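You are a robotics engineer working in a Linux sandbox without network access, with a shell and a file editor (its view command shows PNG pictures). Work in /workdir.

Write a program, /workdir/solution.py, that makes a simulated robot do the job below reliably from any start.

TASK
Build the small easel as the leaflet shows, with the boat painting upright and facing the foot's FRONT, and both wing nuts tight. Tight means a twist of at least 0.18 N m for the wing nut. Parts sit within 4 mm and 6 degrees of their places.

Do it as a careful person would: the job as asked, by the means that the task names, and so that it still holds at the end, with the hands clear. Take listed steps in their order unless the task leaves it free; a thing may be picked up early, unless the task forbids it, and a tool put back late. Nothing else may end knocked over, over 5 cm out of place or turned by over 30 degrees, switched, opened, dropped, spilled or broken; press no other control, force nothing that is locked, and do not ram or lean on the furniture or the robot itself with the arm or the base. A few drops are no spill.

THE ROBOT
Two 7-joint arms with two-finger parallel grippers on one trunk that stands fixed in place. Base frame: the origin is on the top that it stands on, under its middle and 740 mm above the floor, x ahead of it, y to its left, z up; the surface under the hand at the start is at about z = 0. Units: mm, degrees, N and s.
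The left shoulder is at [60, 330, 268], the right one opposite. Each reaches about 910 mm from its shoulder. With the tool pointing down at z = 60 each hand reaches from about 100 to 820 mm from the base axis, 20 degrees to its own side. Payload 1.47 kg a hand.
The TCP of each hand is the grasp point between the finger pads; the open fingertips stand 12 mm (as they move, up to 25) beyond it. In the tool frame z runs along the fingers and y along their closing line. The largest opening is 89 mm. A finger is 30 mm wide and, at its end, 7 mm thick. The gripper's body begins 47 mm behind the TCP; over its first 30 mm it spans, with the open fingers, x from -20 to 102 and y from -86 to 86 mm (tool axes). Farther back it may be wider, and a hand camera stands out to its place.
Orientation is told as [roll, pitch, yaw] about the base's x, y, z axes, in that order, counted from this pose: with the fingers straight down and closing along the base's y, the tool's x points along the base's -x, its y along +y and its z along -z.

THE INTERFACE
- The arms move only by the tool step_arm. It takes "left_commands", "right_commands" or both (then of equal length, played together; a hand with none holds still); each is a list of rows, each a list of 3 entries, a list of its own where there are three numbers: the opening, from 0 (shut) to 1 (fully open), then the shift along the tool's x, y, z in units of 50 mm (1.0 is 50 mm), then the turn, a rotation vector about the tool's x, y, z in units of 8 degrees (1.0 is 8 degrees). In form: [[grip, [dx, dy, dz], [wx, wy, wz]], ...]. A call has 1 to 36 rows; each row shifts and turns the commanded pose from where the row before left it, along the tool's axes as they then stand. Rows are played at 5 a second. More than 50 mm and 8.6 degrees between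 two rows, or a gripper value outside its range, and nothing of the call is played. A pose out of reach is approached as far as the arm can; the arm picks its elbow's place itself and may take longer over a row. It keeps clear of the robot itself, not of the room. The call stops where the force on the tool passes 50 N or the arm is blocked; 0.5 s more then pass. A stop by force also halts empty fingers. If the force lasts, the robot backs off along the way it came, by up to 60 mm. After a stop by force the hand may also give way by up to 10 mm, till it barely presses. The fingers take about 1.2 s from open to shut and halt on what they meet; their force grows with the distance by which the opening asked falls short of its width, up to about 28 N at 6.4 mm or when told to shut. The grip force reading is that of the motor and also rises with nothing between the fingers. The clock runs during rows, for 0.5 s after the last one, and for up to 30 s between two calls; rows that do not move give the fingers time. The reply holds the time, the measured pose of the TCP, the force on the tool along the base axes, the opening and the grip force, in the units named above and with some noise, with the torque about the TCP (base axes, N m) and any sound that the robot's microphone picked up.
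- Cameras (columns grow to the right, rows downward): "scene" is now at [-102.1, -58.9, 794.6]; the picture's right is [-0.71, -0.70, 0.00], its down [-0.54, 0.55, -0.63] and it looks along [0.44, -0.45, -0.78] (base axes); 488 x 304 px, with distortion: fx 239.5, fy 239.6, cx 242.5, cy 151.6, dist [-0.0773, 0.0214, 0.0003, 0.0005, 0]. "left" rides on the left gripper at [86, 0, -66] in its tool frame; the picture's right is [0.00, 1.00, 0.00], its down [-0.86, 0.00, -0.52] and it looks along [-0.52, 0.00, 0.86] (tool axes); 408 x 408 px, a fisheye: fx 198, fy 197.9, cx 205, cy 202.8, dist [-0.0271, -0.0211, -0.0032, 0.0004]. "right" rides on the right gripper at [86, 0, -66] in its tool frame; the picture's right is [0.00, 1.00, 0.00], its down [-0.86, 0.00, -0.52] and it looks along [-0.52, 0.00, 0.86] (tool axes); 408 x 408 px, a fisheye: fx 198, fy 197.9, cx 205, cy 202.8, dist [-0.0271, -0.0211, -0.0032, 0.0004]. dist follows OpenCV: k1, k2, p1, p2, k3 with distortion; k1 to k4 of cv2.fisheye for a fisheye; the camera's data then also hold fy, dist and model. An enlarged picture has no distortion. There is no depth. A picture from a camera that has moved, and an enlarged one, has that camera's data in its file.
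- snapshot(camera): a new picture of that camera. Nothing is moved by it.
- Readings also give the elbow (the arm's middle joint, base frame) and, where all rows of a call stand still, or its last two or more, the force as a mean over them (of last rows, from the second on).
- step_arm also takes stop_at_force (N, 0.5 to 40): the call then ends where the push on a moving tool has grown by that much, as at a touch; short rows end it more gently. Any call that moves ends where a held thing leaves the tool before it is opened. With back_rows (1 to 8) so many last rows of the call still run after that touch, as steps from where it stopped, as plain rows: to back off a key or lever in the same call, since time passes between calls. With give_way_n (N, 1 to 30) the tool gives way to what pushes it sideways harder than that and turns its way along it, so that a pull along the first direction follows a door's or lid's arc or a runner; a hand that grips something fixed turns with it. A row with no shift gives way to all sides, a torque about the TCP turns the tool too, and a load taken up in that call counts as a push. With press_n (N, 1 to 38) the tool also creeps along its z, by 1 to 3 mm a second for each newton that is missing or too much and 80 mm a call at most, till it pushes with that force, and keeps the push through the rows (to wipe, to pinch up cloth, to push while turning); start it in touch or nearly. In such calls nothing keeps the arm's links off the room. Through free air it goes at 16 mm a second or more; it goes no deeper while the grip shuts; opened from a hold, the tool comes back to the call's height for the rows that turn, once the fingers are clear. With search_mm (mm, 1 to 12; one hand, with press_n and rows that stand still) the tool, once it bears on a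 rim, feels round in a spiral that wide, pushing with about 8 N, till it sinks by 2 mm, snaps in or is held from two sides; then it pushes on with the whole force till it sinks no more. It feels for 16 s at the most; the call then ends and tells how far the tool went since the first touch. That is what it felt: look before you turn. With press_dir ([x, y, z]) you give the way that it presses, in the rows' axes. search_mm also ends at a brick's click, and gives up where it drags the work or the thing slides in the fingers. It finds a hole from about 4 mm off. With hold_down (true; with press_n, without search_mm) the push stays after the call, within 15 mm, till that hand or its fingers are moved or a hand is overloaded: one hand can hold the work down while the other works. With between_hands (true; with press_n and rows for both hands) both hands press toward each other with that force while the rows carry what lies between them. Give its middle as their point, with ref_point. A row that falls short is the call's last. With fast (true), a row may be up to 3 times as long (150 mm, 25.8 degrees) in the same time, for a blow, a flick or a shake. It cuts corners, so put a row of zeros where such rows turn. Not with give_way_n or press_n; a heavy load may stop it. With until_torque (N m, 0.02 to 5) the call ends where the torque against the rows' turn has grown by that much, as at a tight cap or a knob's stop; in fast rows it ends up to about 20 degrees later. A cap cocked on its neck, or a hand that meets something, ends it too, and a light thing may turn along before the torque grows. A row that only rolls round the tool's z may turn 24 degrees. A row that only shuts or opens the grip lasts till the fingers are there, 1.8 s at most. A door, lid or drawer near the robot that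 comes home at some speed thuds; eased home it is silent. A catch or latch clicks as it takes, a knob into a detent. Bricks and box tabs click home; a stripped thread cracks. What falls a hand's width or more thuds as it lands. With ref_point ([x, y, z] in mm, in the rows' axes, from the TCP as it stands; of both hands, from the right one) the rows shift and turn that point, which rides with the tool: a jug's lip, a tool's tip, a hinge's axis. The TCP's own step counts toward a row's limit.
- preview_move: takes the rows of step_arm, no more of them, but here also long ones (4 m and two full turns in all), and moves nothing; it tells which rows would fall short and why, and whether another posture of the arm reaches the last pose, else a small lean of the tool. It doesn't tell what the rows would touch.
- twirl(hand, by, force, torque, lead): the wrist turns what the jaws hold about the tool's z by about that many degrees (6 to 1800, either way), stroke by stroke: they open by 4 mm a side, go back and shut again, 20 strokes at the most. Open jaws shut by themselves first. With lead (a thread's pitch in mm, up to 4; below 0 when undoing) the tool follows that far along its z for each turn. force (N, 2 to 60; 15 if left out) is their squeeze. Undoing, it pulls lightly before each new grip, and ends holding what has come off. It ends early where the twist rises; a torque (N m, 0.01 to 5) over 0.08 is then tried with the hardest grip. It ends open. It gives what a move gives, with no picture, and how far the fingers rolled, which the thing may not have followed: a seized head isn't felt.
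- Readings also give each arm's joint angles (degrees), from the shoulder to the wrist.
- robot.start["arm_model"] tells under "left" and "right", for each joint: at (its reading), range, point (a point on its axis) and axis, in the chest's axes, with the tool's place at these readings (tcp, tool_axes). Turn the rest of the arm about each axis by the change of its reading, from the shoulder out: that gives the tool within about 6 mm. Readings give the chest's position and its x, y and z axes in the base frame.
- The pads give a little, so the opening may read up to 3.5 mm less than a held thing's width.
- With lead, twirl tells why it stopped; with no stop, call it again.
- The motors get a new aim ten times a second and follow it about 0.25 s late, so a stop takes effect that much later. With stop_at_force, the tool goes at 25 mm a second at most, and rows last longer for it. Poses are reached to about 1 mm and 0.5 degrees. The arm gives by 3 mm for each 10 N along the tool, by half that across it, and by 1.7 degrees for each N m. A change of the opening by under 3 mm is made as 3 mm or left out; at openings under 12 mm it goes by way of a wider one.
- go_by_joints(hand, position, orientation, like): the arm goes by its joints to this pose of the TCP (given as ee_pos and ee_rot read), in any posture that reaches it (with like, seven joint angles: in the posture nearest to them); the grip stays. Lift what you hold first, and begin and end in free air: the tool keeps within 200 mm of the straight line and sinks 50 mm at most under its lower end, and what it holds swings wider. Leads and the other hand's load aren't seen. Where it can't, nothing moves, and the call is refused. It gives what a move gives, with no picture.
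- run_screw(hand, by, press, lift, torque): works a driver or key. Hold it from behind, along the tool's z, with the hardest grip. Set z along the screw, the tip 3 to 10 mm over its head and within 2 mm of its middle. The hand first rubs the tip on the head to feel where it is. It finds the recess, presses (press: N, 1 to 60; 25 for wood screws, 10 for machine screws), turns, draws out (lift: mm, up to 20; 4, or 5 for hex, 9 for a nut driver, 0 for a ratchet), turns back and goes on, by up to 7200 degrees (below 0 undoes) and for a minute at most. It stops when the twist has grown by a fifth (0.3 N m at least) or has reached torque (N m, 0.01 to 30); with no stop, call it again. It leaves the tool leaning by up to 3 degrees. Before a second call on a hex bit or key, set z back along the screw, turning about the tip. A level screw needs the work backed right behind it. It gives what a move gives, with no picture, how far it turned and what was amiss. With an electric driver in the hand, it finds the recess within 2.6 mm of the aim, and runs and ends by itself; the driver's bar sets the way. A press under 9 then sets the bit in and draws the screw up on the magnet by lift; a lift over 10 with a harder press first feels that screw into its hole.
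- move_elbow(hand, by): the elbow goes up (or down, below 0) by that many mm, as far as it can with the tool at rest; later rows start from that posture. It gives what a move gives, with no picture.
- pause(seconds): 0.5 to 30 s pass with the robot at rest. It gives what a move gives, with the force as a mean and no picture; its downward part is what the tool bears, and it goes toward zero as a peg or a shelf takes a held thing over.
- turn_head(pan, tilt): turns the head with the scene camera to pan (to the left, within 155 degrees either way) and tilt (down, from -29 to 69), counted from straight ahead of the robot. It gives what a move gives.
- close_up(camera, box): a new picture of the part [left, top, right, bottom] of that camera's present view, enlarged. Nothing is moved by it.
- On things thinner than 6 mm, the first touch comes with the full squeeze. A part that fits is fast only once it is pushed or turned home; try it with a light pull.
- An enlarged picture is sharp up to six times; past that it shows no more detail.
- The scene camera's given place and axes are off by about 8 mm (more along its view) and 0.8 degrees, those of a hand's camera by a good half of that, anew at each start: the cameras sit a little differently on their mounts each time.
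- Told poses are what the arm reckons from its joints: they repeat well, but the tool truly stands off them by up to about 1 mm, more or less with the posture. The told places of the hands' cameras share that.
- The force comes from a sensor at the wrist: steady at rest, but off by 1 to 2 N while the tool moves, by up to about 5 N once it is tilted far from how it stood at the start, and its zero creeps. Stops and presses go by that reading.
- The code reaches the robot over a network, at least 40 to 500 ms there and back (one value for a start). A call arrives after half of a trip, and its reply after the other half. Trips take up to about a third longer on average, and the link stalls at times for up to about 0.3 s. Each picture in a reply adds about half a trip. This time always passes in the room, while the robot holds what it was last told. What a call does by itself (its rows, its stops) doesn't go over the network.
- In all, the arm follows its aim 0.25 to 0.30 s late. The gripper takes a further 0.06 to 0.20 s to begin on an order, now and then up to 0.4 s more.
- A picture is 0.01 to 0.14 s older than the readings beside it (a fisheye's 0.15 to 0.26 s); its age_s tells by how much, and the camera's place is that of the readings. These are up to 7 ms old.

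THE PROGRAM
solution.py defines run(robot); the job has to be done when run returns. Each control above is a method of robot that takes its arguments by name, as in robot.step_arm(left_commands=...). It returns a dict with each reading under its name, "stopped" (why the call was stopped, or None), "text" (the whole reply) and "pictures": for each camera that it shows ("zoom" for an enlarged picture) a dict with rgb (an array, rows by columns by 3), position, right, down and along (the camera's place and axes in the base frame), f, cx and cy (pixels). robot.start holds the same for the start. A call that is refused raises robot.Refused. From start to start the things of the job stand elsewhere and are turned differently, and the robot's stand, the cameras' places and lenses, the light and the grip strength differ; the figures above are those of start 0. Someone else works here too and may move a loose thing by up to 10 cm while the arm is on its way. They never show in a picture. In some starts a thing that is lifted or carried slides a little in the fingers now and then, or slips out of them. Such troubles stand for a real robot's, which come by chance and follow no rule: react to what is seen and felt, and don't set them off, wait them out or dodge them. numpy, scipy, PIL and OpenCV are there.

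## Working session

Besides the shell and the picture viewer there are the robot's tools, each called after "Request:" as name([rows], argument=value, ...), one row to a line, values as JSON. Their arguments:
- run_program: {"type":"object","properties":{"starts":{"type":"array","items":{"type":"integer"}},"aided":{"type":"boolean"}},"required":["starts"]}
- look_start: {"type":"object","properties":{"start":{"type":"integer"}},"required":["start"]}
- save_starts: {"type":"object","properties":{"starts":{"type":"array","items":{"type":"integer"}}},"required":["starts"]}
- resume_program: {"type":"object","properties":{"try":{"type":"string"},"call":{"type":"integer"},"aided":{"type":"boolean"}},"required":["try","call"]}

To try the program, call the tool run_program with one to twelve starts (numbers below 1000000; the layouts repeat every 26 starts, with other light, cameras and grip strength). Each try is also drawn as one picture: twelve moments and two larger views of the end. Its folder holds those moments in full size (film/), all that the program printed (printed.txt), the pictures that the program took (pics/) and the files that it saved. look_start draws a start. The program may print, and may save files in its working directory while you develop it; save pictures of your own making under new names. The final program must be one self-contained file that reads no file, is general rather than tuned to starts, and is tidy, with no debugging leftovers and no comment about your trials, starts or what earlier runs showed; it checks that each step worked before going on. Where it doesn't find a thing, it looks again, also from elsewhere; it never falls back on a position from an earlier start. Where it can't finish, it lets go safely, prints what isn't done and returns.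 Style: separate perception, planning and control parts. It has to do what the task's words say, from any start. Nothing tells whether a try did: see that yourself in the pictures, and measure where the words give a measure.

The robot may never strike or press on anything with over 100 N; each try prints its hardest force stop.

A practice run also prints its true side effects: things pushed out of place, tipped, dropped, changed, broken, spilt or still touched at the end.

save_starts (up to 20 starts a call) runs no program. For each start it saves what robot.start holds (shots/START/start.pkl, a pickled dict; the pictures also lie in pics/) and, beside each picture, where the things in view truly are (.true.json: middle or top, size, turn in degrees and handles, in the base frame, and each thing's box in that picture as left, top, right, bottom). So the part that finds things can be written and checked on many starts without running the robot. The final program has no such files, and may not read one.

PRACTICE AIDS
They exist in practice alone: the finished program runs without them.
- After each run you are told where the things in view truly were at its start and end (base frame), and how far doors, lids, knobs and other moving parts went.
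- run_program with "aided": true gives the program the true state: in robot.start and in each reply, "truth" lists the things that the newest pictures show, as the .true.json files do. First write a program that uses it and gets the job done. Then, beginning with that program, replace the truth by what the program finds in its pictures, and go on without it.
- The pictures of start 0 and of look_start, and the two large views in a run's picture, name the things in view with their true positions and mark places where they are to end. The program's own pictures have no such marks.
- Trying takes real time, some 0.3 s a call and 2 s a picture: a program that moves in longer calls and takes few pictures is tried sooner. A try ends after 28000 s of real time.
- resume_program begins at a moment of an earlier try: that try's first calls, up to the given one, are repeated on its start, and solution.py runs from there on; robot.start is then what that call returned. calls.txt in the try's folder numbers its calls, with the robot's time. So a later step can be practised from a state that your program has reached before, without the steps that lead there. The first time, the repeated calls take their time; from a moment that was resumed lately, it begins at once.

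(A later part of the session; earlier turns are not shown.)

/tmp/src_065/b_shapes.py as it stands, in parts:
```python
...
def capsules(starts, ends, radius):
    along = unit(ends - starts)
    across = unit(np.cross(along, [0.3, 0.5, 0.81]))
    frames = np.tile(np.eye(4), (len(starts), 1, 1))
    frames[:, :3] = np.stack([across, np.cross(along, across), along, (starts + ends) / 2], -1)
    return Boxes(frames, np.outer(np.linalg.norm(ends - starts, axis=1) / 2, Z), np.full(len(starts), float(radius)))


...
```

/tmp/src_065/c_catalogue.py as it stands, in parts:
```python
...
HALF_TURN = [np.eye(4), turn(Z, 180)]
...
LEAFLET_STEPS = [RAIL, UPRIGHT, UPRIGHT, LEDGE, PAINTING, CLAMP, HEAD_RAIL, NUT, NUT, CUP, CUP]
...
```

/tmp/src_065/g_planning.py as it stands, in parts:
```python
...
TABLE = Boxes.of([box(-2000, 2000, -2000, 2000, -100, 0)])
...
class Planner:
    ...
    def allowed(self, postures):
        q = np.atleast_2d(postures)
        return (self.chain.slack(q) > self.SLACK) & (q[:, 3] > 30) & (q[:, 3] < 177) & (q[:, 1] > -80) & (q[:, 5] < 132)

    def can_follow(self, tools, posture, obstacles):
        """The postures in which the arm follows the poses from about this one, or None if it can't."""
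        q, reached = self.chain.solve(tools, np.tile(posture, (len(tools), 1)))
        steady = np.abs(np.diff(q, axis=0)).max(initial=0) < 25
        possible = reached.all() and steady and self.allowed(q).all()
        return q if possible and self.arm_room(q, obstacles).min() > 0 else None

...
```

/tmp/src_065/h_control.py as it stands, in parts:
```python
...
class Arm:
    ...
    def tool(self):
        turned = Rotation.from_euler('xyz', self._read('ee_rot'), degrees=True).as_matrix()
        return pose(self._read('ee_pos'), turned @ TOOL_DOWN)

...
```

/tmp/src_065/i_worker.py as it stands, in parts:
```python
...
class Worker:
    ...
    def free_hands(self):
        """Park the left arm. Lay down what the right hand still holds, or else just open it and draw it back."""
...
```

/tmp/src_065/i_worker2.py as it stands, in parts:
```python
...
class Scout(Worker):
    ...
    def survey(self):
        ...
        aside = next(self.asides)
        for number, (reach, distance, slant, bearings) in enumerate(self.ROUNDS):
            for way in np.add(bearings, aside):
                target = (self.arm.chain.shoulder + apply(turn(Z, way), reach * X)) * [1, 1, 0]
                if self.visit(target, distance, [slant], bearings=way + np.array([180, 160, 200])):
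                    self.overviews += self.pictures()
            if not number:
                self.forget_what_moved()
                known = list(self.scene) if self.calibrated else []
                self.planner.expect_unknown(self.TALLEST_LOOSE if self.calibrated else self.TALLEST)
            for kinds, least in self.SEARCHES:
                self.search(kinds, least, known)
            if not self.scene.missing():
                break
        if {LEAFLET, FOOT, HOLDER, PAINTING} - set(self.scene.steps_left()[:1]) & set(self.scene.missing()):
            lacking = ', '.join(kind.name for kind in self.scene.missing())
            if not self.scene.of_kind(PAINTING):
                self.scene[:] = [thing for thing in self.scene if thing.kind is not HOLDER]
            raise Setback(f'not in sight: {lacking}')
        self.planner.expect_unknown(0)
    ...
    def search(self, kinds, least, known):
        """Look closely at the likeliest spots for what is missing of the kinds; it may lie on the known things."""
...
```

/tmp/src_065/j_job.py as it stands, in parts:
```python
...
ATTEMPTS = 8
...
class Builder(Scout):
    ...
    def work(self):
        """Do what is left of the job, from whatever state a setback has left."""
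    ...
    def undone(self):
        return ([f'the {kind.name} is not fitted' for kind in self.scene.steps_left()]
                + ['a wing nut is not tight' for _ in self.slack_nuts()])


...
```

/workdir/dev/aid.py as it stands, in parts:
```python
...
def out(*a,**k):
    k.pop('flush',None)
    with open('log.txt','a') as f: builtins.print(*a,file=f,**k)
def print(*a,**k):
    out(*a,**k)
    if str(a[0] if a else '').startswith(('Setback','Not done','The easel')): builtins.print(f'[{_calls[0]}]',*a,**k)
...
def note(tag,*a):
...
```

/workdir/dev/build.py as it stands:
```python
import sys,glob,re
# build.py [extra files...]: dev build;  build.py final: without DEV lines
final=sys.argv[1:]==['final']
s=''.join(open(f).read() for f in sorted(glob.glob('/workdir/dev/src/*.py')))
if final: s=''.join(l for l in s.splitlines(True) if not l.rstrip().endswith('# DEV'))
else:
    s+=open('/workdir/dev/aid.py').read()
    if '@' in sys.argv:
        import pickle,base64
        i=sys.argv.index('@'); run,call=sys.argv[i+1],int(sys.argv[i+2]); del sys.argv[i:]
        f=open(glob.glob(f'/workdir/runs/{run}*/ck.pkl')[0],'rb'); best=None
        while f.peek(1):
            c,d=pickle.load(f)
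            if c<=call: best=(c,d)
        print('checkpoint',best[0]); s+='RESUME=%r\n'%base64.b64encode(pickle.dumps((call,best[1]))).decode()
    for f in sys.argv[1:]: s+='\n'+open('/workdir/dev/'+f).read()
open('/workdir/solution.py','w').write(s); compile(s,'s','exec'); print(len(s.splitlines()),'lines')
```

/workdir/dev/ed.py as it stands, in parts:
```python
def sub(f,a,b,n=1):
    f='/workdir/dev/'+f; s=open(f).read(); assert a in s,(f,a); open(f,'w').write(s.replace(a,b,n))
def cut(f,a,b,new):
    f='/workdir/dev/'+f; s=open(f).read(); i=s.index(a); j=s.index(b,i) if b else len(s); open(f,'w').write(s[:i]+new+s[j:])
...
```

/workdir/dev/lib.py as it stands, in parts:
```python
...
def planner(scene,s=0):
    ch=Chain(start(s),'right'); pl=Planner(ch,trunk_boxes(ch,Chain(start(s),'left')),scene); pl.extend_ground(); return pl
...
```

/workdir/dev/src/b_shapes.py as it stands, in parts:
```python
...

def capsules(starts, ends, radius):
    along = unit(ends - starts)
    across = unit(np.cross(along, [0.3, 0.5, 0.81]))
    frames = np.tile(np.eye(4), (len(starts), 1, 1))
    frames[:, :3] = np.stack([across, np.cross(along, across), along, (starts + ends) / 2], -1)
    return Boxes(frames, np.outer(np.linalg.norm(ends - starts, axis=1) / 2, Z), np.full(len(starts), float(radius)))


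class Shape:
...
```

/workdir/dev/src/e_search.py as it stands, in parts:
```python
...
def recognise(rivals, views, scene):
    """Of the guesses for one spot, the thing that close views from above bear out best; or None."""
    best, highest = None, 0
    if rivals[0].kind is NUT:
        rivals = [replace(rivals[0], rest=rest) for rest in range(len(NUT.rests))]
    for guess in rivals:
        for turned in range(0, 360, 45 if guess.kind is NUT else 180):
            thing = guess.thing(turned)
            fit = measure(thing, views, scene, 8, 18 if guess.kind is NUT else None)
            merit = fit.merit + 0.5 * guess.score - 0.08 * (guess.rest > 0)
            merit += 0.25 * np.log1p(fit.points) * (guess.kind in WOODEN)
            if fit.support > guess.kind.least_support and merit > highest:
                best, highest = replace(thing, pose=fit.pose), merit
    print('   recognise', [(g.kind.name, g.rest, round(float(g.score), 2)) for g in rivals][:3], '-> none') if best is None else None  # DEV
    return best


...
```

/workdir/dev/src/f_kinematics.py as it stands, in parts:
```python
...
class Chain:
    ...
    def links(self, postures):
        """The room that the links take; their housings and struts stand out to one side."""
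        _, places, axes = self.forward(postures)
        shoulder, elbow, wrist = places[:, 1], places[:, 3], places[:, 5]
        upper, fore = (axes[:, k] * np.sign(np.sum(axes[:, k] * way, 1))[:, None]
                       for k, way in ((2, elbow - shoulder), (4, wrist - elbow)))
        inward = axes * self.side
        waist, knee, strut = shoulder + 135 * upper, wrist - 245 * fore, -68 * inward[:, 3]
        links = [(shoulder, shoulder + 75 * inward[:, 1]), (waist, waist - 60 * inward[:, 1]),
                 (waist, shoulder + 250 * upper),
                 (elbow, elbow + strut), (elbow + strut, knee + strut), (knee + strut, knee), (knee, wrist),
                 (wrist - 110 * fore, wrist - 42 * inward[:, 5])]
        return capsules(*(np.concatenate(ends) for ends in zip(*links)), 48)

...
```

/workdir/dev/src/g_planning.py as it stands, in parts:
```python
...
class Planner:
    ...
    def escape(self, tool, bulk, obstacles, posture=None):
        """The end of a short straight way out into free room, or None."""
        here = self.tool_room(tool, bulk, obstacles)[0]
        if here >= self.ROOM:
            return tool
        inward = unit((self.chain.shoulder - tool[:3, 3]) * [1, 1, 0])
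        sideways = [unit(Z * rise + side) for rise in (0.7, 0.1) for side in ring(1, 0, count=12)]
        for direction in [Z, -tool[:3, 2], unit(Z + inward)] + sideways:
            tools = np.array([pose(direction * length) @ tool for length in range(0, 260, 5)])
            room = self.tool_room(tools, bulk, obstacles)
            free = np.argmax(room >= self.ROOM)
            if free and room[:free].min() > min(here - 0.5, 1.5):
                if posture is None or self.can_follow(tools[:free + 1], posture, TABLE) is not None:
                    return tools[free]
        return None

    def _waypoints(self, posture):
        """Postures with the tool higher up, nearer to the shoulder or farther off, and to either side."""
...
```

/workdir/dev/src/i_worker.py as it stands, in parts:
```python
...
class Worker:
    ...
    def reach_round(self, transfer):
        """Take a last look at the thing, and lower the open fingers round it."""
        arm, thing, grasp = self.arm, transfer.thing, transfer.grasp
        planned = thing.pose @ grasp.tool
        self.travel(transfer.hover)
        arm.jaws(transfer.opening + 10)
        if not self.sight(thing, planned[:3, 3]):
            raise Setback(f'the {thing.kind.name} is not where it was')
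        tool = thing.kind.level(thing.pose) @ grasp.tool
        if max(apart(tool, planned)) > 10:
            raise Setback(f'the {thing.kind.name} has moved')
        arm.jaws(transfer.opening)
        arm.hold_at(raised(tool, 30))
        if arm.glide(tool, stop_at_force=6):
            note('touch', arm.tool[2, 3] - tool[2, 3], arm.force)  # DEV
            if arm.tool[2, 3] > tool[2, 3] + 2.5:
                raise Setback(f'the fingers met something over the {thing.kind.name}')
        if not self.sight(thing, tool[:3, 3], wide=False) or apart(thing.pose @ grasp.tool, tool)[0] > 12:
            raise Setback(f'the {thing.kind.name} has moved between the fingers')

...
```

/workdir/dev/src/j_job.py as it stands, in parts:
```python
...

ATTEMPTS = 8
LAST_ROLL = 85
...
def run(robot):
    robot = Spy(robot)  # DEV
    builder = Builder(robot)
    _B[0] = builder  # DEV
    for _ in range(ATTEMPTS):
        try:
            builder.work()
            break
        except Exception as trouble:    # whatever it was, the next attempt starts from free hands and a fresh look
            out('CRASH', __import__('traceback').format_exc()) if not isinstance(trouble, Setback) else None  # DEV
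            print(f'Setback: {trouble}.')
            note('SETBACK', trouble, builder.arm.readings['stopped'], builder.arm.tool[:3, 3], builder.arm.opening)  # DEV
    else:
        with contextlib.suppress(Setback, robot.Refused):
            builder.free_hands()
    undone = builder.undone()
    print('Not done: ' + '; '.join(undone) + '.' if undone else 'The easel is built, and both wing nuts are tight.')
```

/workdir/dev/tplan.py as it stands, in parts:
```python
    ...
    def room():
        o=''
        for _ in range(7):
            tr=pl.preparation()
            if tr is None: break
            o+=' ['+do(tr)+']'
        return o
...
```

```bash
cd /workdir/dev; python - <<'E'
import glob,re,collections
n=0; c=collections.Counter()
for f in sorted(glob.glob('/workdir/runs/0[4-6]*/log.txt')):
    L=open(f).read().splitlines(); last=None; seen=False; cnt=0
    if not any(l.startswith('calib') for l in L): continue
    if any('DROP' in l for l in L): continue
    n+=1
    for l in L:
        m=re.match(r'\[(\d+)\] (plan|move) ([a-z ]+?) (\d|True|False)',l)
        if m: last=m[3]; cnt+=1; at=int(m[1])
        m=re.match(r'\[(\d+)\] closed',l)
        if m: cl=int(m[1])
        m=re.match(r'\[(\d+)\] SETBACK (.*)',l)
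        if m and ('left the tool' in l or 'not between' in l): c[last]+=1; print(f.split('/')[3],cnt,last,int(m[1])-cl,m[2][:45],l[-28:])
print(n,c)
best=[]
E
python - <<'E'
import glob,re
o=[]
for f in sorted(glob.glob('/workdir/runs/0[56]*/log.txt')):
    best=[]
    for l in open(f):
        m=re.match(r'\s+([a-z ]+) sup ([\d.]+) merit ([\d.]+)',l)
        if m: best.append((float(m[3]),float(m[2])))
        m=re.match(r'\[(\d+)\] fallen ([a-z ]+) (.*)',l)
        if m and best and 'None' not in l: o.append((max(best),f.split('/')[3],m[1],m[2]))
        if m: best=[]
for x in sorted(o)[:12]: print(x)
E
```

```text
043_start41 3 back rail 1 the back rail is not between the fingers time elbow: [-33.8, 291.2, 548.0]
044_start40 10 wing nut 26 the wing nut is not between the fingers None   [ 638.6 -241.1  267.8] 16.8
044_start41 11 wing nut 2 the arm was stopped on its way: stopped (righ e [ 479.8 -145.8  201.9] 0.0
044_start41 12 wing nut 0 the wing nut is not between the fingers None   [ 491.4 -220.8   29.1] 15.6
044_start41 13 wing nut 27 the wing nut is not between the fingers None   [ 623.6 -257.1  269.9] 16.7
045_start130 9 wing nut 0 the wing nut is not between the fingers None  e [ 604.6 -135.3   35.4] 0.0
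045_start130 10 wing nut 0 the wing nut is not between the fingers None   [ 597.1 -139.4   31.3] 13.3
045_start130 11 wing nut 0 the wing nut is not between the fingers None   [ 587.2 -124.9   28.8] 11.9
045_start130 12 wing nut 0 the wing nut is not between the fingers None   [ 569.7 -118.1   32.5] 25.2
045_start134 12 wing nut 2 the arm was stopped on its way: stopped (righ e [ 624.3 -220.8  314.3] 0.0
046_start136 5 upright 101 the hand met something stopped in row 3 (righ e [ 749.8 -436.    61.6] 0.0
046_start136 15 dipper cup 1 the dipper cup is not between the fingers sto one [207.3 -29.6  91.9] 17.6
052_start142 11 painting 1 the painting is not between the fingers stopp e [ 334.3 -177.   175.6] 0.0
052_start143 2 back rail 3 the arm was stopped on its way: stopped (righ  one [316.9 -36.9 120.6] 0.0
052_start143 6 ledge 2 the arm was stopped on its way: stopped (righ  [ 722.4 -430.6  201.9] 29.0
052_start143 11 wing nut 2 the arm was stopped on its way: stopped (righ  one [446.3 -18.1 183.8] 0.0
052_start144 2 back rail 2 the arm was stopped on its way: stopped (righ e [ 496.8 -116.9  120.2] 0.0
052_start156 8 head rail 2 the arm was stopped on its way: stopped (righ e [ 513.8 -306.3  162.1] 0.0
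058_start149 11 dipper cup 2 the arm was stopped on its way: stopped (righ  one [521.  -65.9 127.8] 0.0
058_start151 6 ledge 2 the arm was stopped on its way: stopped (righ e [ 757.8 -419.6   68.8] 0.0
058_start152 3 upright 1 the upright is not between the fingers stoppe e [ 803.3 -450.3   76.3] 0.0
058_start153 12 dipper cup 2 the arm was stopped on its way: stopped (righ  one [347.  -88.  120.5] 0.0
058_start157 1 wing nut 9 the wing nut is not between the fingers None  one [278.1  72.9  34.5] 10.9
058_start157 8 head rail 1 the head rail is not between the fingers stop  one [340.5  44.   70.7] 0.0
058_start157 11 wing nut 3 the arm was stopped on its way: stopped (righ  one [338.  106.8 132.5] 0.0
059_start160 7 ledge 5 the ledge is not between the fingers stopped  e [ 609.1 -245.3  310.8] 0.0
059_start163 7 upright 1 the upright is not between the fingers stoppe e [ 715.5 -380.5   75.4] 0.0
059_start168 9 painting 1 the painting is not between the fingers stopp e [ 334.4 -176.2  175.6] 0.0
064_start170 5 ledge 1 the ledge is not between the fingers stopped   [ 613.1 -535.2   68.1] 29.1
064_start171 4 wing nut 9 the wing nut is not between the fingers None  one [295.7  74.6  26.8] 16.6
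064_start175 2 back rail 2 the arm was stopped on its way: stopped (righ  one [503.2 -35.3 127.9] 0.0
064_start177 13 dipper cup 2 the arm was stopped on its way: stopped (righ  one [526.6 -72.6 176.4] 8.0
064_start177 14 dipper cup 1 the dipper cup is not between the fingers sto  one [507.1 -49.7  90.7] 3.2
065_start181 1 canvas clamp 2 the arm was stopped on its way: stopped (righ one [313.1  53.6  88.7] 16.8
065_start181 15 wing nut 0 the wing nut is not between the fingers None  one [278.2 137.9  28.7] 15.8
065_start184 3 upright 2 the arm was stopped on its way: stopped (righ e [ 616.5 -263.2  101.1] 0.0
065_start185 2 upright 2 the arm was stopped on its way: stopped (righ e [ 658.7 -387.7  168.9] 0.0
065_start188 1 ledge 8 the hand met something stopped in row 3 (righ one [214.6 149.8  59.3] 33.9
065_start188 14 dipper cup 1 the dipper cup is not between the fingers sto e [ 135.1 -113.6   91.4] 2.0
68 Counter({'wing nut': 14, 'dipper cup': 6, 'upright': 5, 'ledge': 5, 'back rail': 4, 'painting': 2, 'head rail': 2, 'canvas clamp': 1})
((0.295, 0.68), '065_start181', '177', 'wing nut')
((0.395, 0.66), '065_start181', '327', 'wing nut')
((0.497, 0.76), '064_start177', '844', 'dipper cup')
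((0.514, 0.85), '064_start177', '907', 'dipper cup')
((0.519, 0.91), '057_start0', '1538', 'dipper cup')
((0.536, 0.84), '058_start152', '227', 'upright')
((0.542, 0.88), '064_start172', '210', 'back rail')
((0.544, 0.85), '059_start163', '384', 'back rail')
((0.552, 0.92), '059_start169', '184', 'back rail')
((0.558, 0.88), '064_start171', '267', 'wing nut')
((0.592, 0.91), '065_start181', '161', 'canvas clamp')
((0.599, 0.95), '058_start153', '226', 'back rail')
```

```bash
cd /workdir/dev; python - <<'E'
from ed import *
S='src/i_worker2.py'
sub(B,'''def capsules(starts, ends, radius):''','''def capsules(starts, ends, radii):''')
sub(B,'''np.full(len(starts), float(radius)))

''','''np.zeros(len(starts)) + radii)

''')
sub(F,'''        return capsules(*(np.concatenate(ends) for ends in zip(*links)), 48)''',
'''        radii = np.repeat([48, 48, 48, 62, 54, 48, 48, 48], len(places))
        return capsules(*(np.concatenate(ends) for ends in zip(*links)), radii)''')
sub(E,'''    best, highest = None, 0
    for kind, guess in {''','''    best, highest = None, 0.35
    for kind, guess in {''')
sub(S,'''                known = list(self.scene) if self.calibrated else []
''','')
sub(S,'''                self.search(kinds, least, known)''','''                self.search(kinds, least, list(self.scene) if self.calibrated else [])''')
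sub(G,'''            if free and room[:free].min() > min(here - 0.5, 1.5):
                if posture is None or self.can_follow(tools[:free + 1], posture, TABLE) is not None:
                    return tools[free]''','''            if free and room[:free].min() > min(here - 0.5, 1.5):
                if posture is None:
                    return tools[free]
                first = 0 if self.allowed(posture)[0] else free
                if self.can_follow(tools[first:free + 1], posture, TABLE) is not None:
                    return tools[free]''')
sub(I,'''            if arm.tool[2, 3] > tool[2, 3] + 2.5:
''','''            if arm.tool[2, 3] > tool[2, 3] + 2.5:
                self.planner.shunned += [(tool @ twin, 3) for twin in HALF_TURN]
''')
sub(J,'ATTEMPTS = 8','PATIENCE = 10    # setbacks in a row, with no step gained, after which the job is given up')
cut(J,'    for _ in range(ATTEMPTS):','    undone = builder.undone()\n    print','''    patience, fewest = PATIENCE, len(LEAFLET_STEPS)
    while patience:
        try:
            builder.work()
            break
        except Exception as trouble:    # whatever it was, the next attempt starts from free hands and a fresh look
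            out('CRASH', __import__('traceback').format_exc()) if not isinstance(trouble, Setback) else None  # DEV
            print(f'Setback: {trouble}.')
            note('SETBACK', trouble, builder.arm.readings['stopped'], builder.arm.tool[:3, 3], builder.arm.opening)  # DEV
        left = len(builder.undone())
        patience, fewest = (PATIENCE, left) if left < fewest else (patience - 1, fewest)
    else:
        with contextlib.suppress(Setback, robot.Refused):
            builder.free_hands()
''')
E
sed -n 283,345p src/c_catalogue.py; grep -n "capsules(" src/*.py; (time python tplan.py) 2>&1 | cut -c1-260
```

```text
@dataclass(eq=False)
class Thing:
    """A thing as last seen; `doubt` is how many mm its pose may be off, `place` where it was built in."""

    kind: Kind
    pose: np.ndarray
    doubt: float = 1.0
    place: np.ndarray = None

    @property
    def middle(self):
        return apply(self.pose, self.kind.shape.middle)

    @property
    def corners(self):
        return apply(self.pose, self.kind.shape.corners)


class Scene(list):
    """The things on the table."""

    def of_kind(self, kind):
        return [thing for thing in self if thing.kind is kind]

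    def loose(self, kind):
        return [thing for thing in self.of_kind(kind) if thing.place is None]

    def built(self, kind):
        return [thing for thing in self.of_kind(kind) if thing.place is not None]

    @property
    def foot(self):
        return self.of_kind(FOOT)[0]

    def free_places(self, kind):
        return [place for place in kind.places if not any(thing.place is place for thing in self)]

    def steps_left(self):
        return [kind for kind in dict.fromkeys(LEAFLET_STEPS) for _ in self.free_places(kind)]

    def missing(self):
        return [kind for kind in dict.fromkeys(INVENTORY) if len(self.of_kind(kind)) < INVENTORY.count(kind)]

    def with_riders(self, thing):
        """The thing and whatever moves along with it."""
        return [other for other in self if other is thing or (thing.kind is FOOT and other.place is not None)]

    def move(self, thing, T):
        motion = T @ inverse(thing.pose)
        for other in self.with_riders(thing):
            other.pose = motion @ other.pose

    def copy(self):
        return Scene(replace(thing) for thing in self)

    def around(self, *things):
        """The (shape, pose) pairs of all but these things."""
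        return [(other.kind.shape, other.pose) for other in self if other not in things]
src/b_shapes.py:55:def capsules(starts, ends, radii):
src/f_kinematics.py:72:        return capsules(*(np.concatenate(ends) for ends in zip(*links)), radii)
src/g_planning.py:556:        good &= capsules(eyes[:, :3, 3], near, 4).gaps(self.things()) > 0
Still running in the background as job /tmp/bash_jobs.1000/bda5ca0608f1 (pid 13408).
```

```bash
tail -31 /tmp/bash_jobs.1000/bda5ca0608f1/stdout
```

```text
src/g_planning.py:556:        good &= capsules(eyes[:, :3, 3], near, 4).gaps(self.things()) > 0
 0  [wing:0/3.0] back:0/1.8 upri:0/1.1 upri:0/1.8 ledg:0/0.9 pain:1/1.8 canv:0/0.5 head:0/0.2 wing:0/0.8 wing:0/0.9 dipp:1/1.4 dipp:1/2.0 37s out [-38, -23, -4] [-38, -23, -4]
 1  [wing:0/2.9] back:0/0.1 upri:0/2.0 upri:0/2.9 ledg:0/1.0 pain:1/1.9 canv:1/4.2 head:0/0.2 wing:0/0.4 wing:0/0.7 dipp:1/1.3 dipp:1/1.4 28s out [-50, -44, -8] [-50, -44, -8]
 2  back:0/0.2 upri:0/1.0 upri:0/2.0 ledg:0/1.1 pain:1/2.2 canv:0/0.1 head:0/0.2 wing:0/0.6 wing:0/0.9 dipp:1/1.3 dipp:1/1.4 28s out [-69, -50, -9] [-69, -50, -9]
 3  back:0/0.1 upri:0/0.3 upri:0/0.4 [rake90:5.9] ledg:0/4.7 pain:1/1.8 canv:0/0.2 head:0/0.1 wing:0/0.7 wing:0/0.8 dipp:1/1.3 dipp:1/2.1 65s out [-59, -50, -33] [-59, -50, -33]
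 4  [ledg:2/2.7] [canv:0/0.1] [wing:0/5.6] back:1/2.7 upri:0/0.7 upri:0/1.5 ledg:0/0.9 pain:1/1.8 canv:0/0.2 head:0/0.1 wing:0/0.5 wing:0/0.8 dipp:1/1.3 dipp:2/3.0 61s out [-39, -32, -20] [-39, -39, -20]
 5  [ledg:2/2.3] back:0/0.1 upri:0/0.3 upri:0/0.3 ledg:0/0.9 pain:1/1.4 canv:0/1.1 head:0/0.1 wing:0/0.5 wing:0/0.8 dipp:1/1.3 [foot42:1.6] dipp:1/1.3 107s out [-46, -8, 4] [-47, -46, -28]
 6  [wing:0/5.4] [wing:0/2.9] back:0/1.3 upri:1/2.3 upri:4/6.5 [ledg90:6.7] ledg:0/1.0 pain:1/1.6 canv:0/0.2 head:0/0.1 wing:0/0.3 wing:0/0.6 dipp:1/1.3 dipp:1/1.5 159s out [-76, -67, -46] [-76, -67, -46]
 7  [head:2/5.1] [wing:0/2.9] back:0/0.2 upri:0/1.5 upri:1/2.1 ledg:0/1.2 pain:1/1.6 canv:0/0.6 head:0/0.2 wing:0/0.5 wing:0/1.0 dipp:1/1.3 dipp:1/1.3 55s out [-35, -28, -27] [-35, -28, -27]
 8  [rake60:5.8] [ledg:1/1.6] back:0/0.6 upri:0/0.5 upri:0/0.5 ledg:0/1.1 pain:1/1.7 canv:0/0.2 head:0/0.2 wing:0/0.6 wing:0/0.6 dipp:1/1.3 dipp:1/1.7 84s out [-41, -20, 10] [-41, -40, -36]
 9  back:0/2.1 upri:0/0.5 upri:0/0.9 [rake60:2.5] ledg:0/1.1 pain:1/2.2 canv:0/0.2 head:0/0.1 wing:0/0.4 wing:0/0.9 dipp:1/1.3 dipp:2/3.1 67s out [-67, -32, 8] [-67, -32, -25]
10  [canv:0/0.2] back:0/0.1 upri:0/1.3 upri:0/3.4 [rake90:4.5] ledg:0/1.2 pain:1/2.0 canv:0/0.3 head:0/0.1 wing:0/0.6 wing:0/0.7 dipp:1/1.3 dipp:1/1.4 114s out [-38, -35, -31] [-38, -31, -31]
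11  [rake30:2.7] [ledg:2/2.1] back:0/1.0 upri:0/1.8 upri:1/3.2 ledg:0/1.3 pain:1/1.4 canv:1/1.3 head:0/0.2 wing:0/0.3 wing:0/0.6 dipp:1/1.5 dipp:1/2.5 65s out [-61, -60, -31] [-61, -60, -58]
12  [canv:0/0.3] [wing:0/3.4] [wing:0/5.0] back:0/0.3 upri:1/2.4 upri:0/4.1 [rake30:2.0] ledg:0/1.7 pain:1/1.4 canv:0/0.6 head:0/0.1 wing:0/0.2 wing:0/0.7 dipp:1/1.3 dipp:1/1.4 120s out [-53, -42, -17] [-53, -42, -17]
13  [rake30:3.0] back:0/0.8 upri:0/0.3 upri:0/1.5 ledg:0/1.0 pain:1/2.2 canv:0/0.2 head:0/0.2 wing:0/0.5 wing:0/0.7 dipp:1/1.4 dipp:1/1.4 49s out [-46, -31, -23] [-60, -56, -46]
14  [ledg:1/1.5] back:0/0.1 upri:0/0.3 upri:0/1.3 ledg:0/0.9 pain:1/2.0 canv:0/0.4 head:0/0.1 wing:0/0.9 wing:0/1.1 dipp:1/1.6 dipp:1/3.6 50s out [-26, -24, -22] [-27, -24, -22]
15  [rake30:3.5] [ledg:2/2.3] [wing:0/3.1] back:0/0.1 upri:0/0.9 upri:1/1.8 ledg:0/1.0 pain:1/1.9 canv:0/0.1 head:0/0.2 wing:0/0.3 wing:0/1.0 dipp:1/1.3 dipp:1/1.4 61s out [-47, -24, 7] [-47, -24, -19]
16  [wing:0/6.7] [upri:0/0.4] [upri:0/0.3] [wing:0/0.3] [rake120:6.7] [wing:0/3.0] back:0/0.2 upri:1/2.5 upri:0/3.7 ledg:0/0.9 pain:1/1.7 canv:2/3.3 head:0/2.0 wing:0/0.4 wing:0/1.0 dipp:1/1.3 dipp:1/1.4 224s out [-15, -3, 64] [-27, -15, 22]
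17  [head:0/0.2] [wing:0/2.0] back:0/0.1 upri:0/0.4 upri:0/0.4 ledg:0/1.4 pain:1/1.5 canv:0/2.8 head:0/1.1 wing:0/0.4 wing:0/0.8 dipp:1/1.3 dipp:1/1.9 71s out [-27, -23, -12] [-27, -23, -12]
18  back:0/0.1 upri:0/0.5 upri:1/1.5 [rake90:5.2] ledg:0/1.0 pain:1/1.5 canv:0/0.2 head:0/0.2 wing:0/0.2 wing:0/0.8 dipp:1/1.3 dipp:1/1.8 74s out [-91, -85, -46] [-91, -85, -46]
19  [canv:0/0.1] back:0/0.2 upri:0/1.0 upri:0/2.0 ledg:0/1.3 pain:1/1.4 canv:0/0.2 head:0/0.2 wing:0/0.4 wing:0/1.0 dipp:1/1.3 dipp:1/1.5 40s out [-54, -27, 15] [-54, -27, -21]
20  [upri:0/0.1] back:0/0.2 upri:0/2.1 upri:1/2.2 [rake90:5.6] ledg:0/0.9 pain:1/1.8 canv:0/0.2 head:0/0.2 wing:0/0.4 wing:0/0.6 dipp:1/1.3 dipp:1/1.4 120s out [-63, -37, -17] [-63, -37, -17]
21  [canv:0/0.2] back:0/1.6 upri:1/1.9 upri:1/3.1 [rake60:3.9] ledg:0/1.5 pain:1/1.7 canv:0/0.5 head:0/0.2 wing:0/0.5 wing:0/0.7 dipp:1/1.3 dipp:1/1.4 100s out [-30, -22, -9] [-47, -30, -18]
22  [ledg:4/5.4] back:0/1.2 upri:1/1.7 upri:1/3.1 ledg:0/1.3 pain:1/1.2 canv:0/0.5 head:0/1.7 wing:0/0.4 wing:0/0.8 dipp:1/1.3 dipp:1/1.3 59s out [-33, -31, -8] [-33, -31, -8]
23  back:0/0.3 upri:0/2.1 upri:1/3.1 [rake60:3.5] ledg:0/1.5 pain:1/2.0 canv:0/0.1 head:0/0.2 wing:0/0.3 wing:0/0.4 dipp:1/1.3 dipp:1/1.4 90s out [-32, -20, -13] [-32, -23, -14]
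24  [ledg:2/6.2] [canv:0/0.2] back:0/0.2 upri:0/1.5 upri:1/2.8 ledg:0/0.9 pain:1/1.3 canv:0/0.5 head:0/0.2 wing:0/0.6 wing:0/1.0 dipp:1/1.3 dipp:1/1.4 72s out [-27, -26, -8] [-60, -27, -8]
25  [canv:1/2.3] back:0/0.2 upri:1/2.6 upri:0/3.2 ledg:0/2.7 pain:1/2.0 canv:0/1.5 head:0/2.2 wing:0/0.7 wing:0/1.0 dipp:1/1.3 dipp:1/1.6 47s out [-56, -33, -17] [-56, -35, -17]

real	17m16.130s
user	33m7.209s
sys	0m1.916s
```

```bash
cd /workdir/dev; python build.py
```

```text
2890 lines
```

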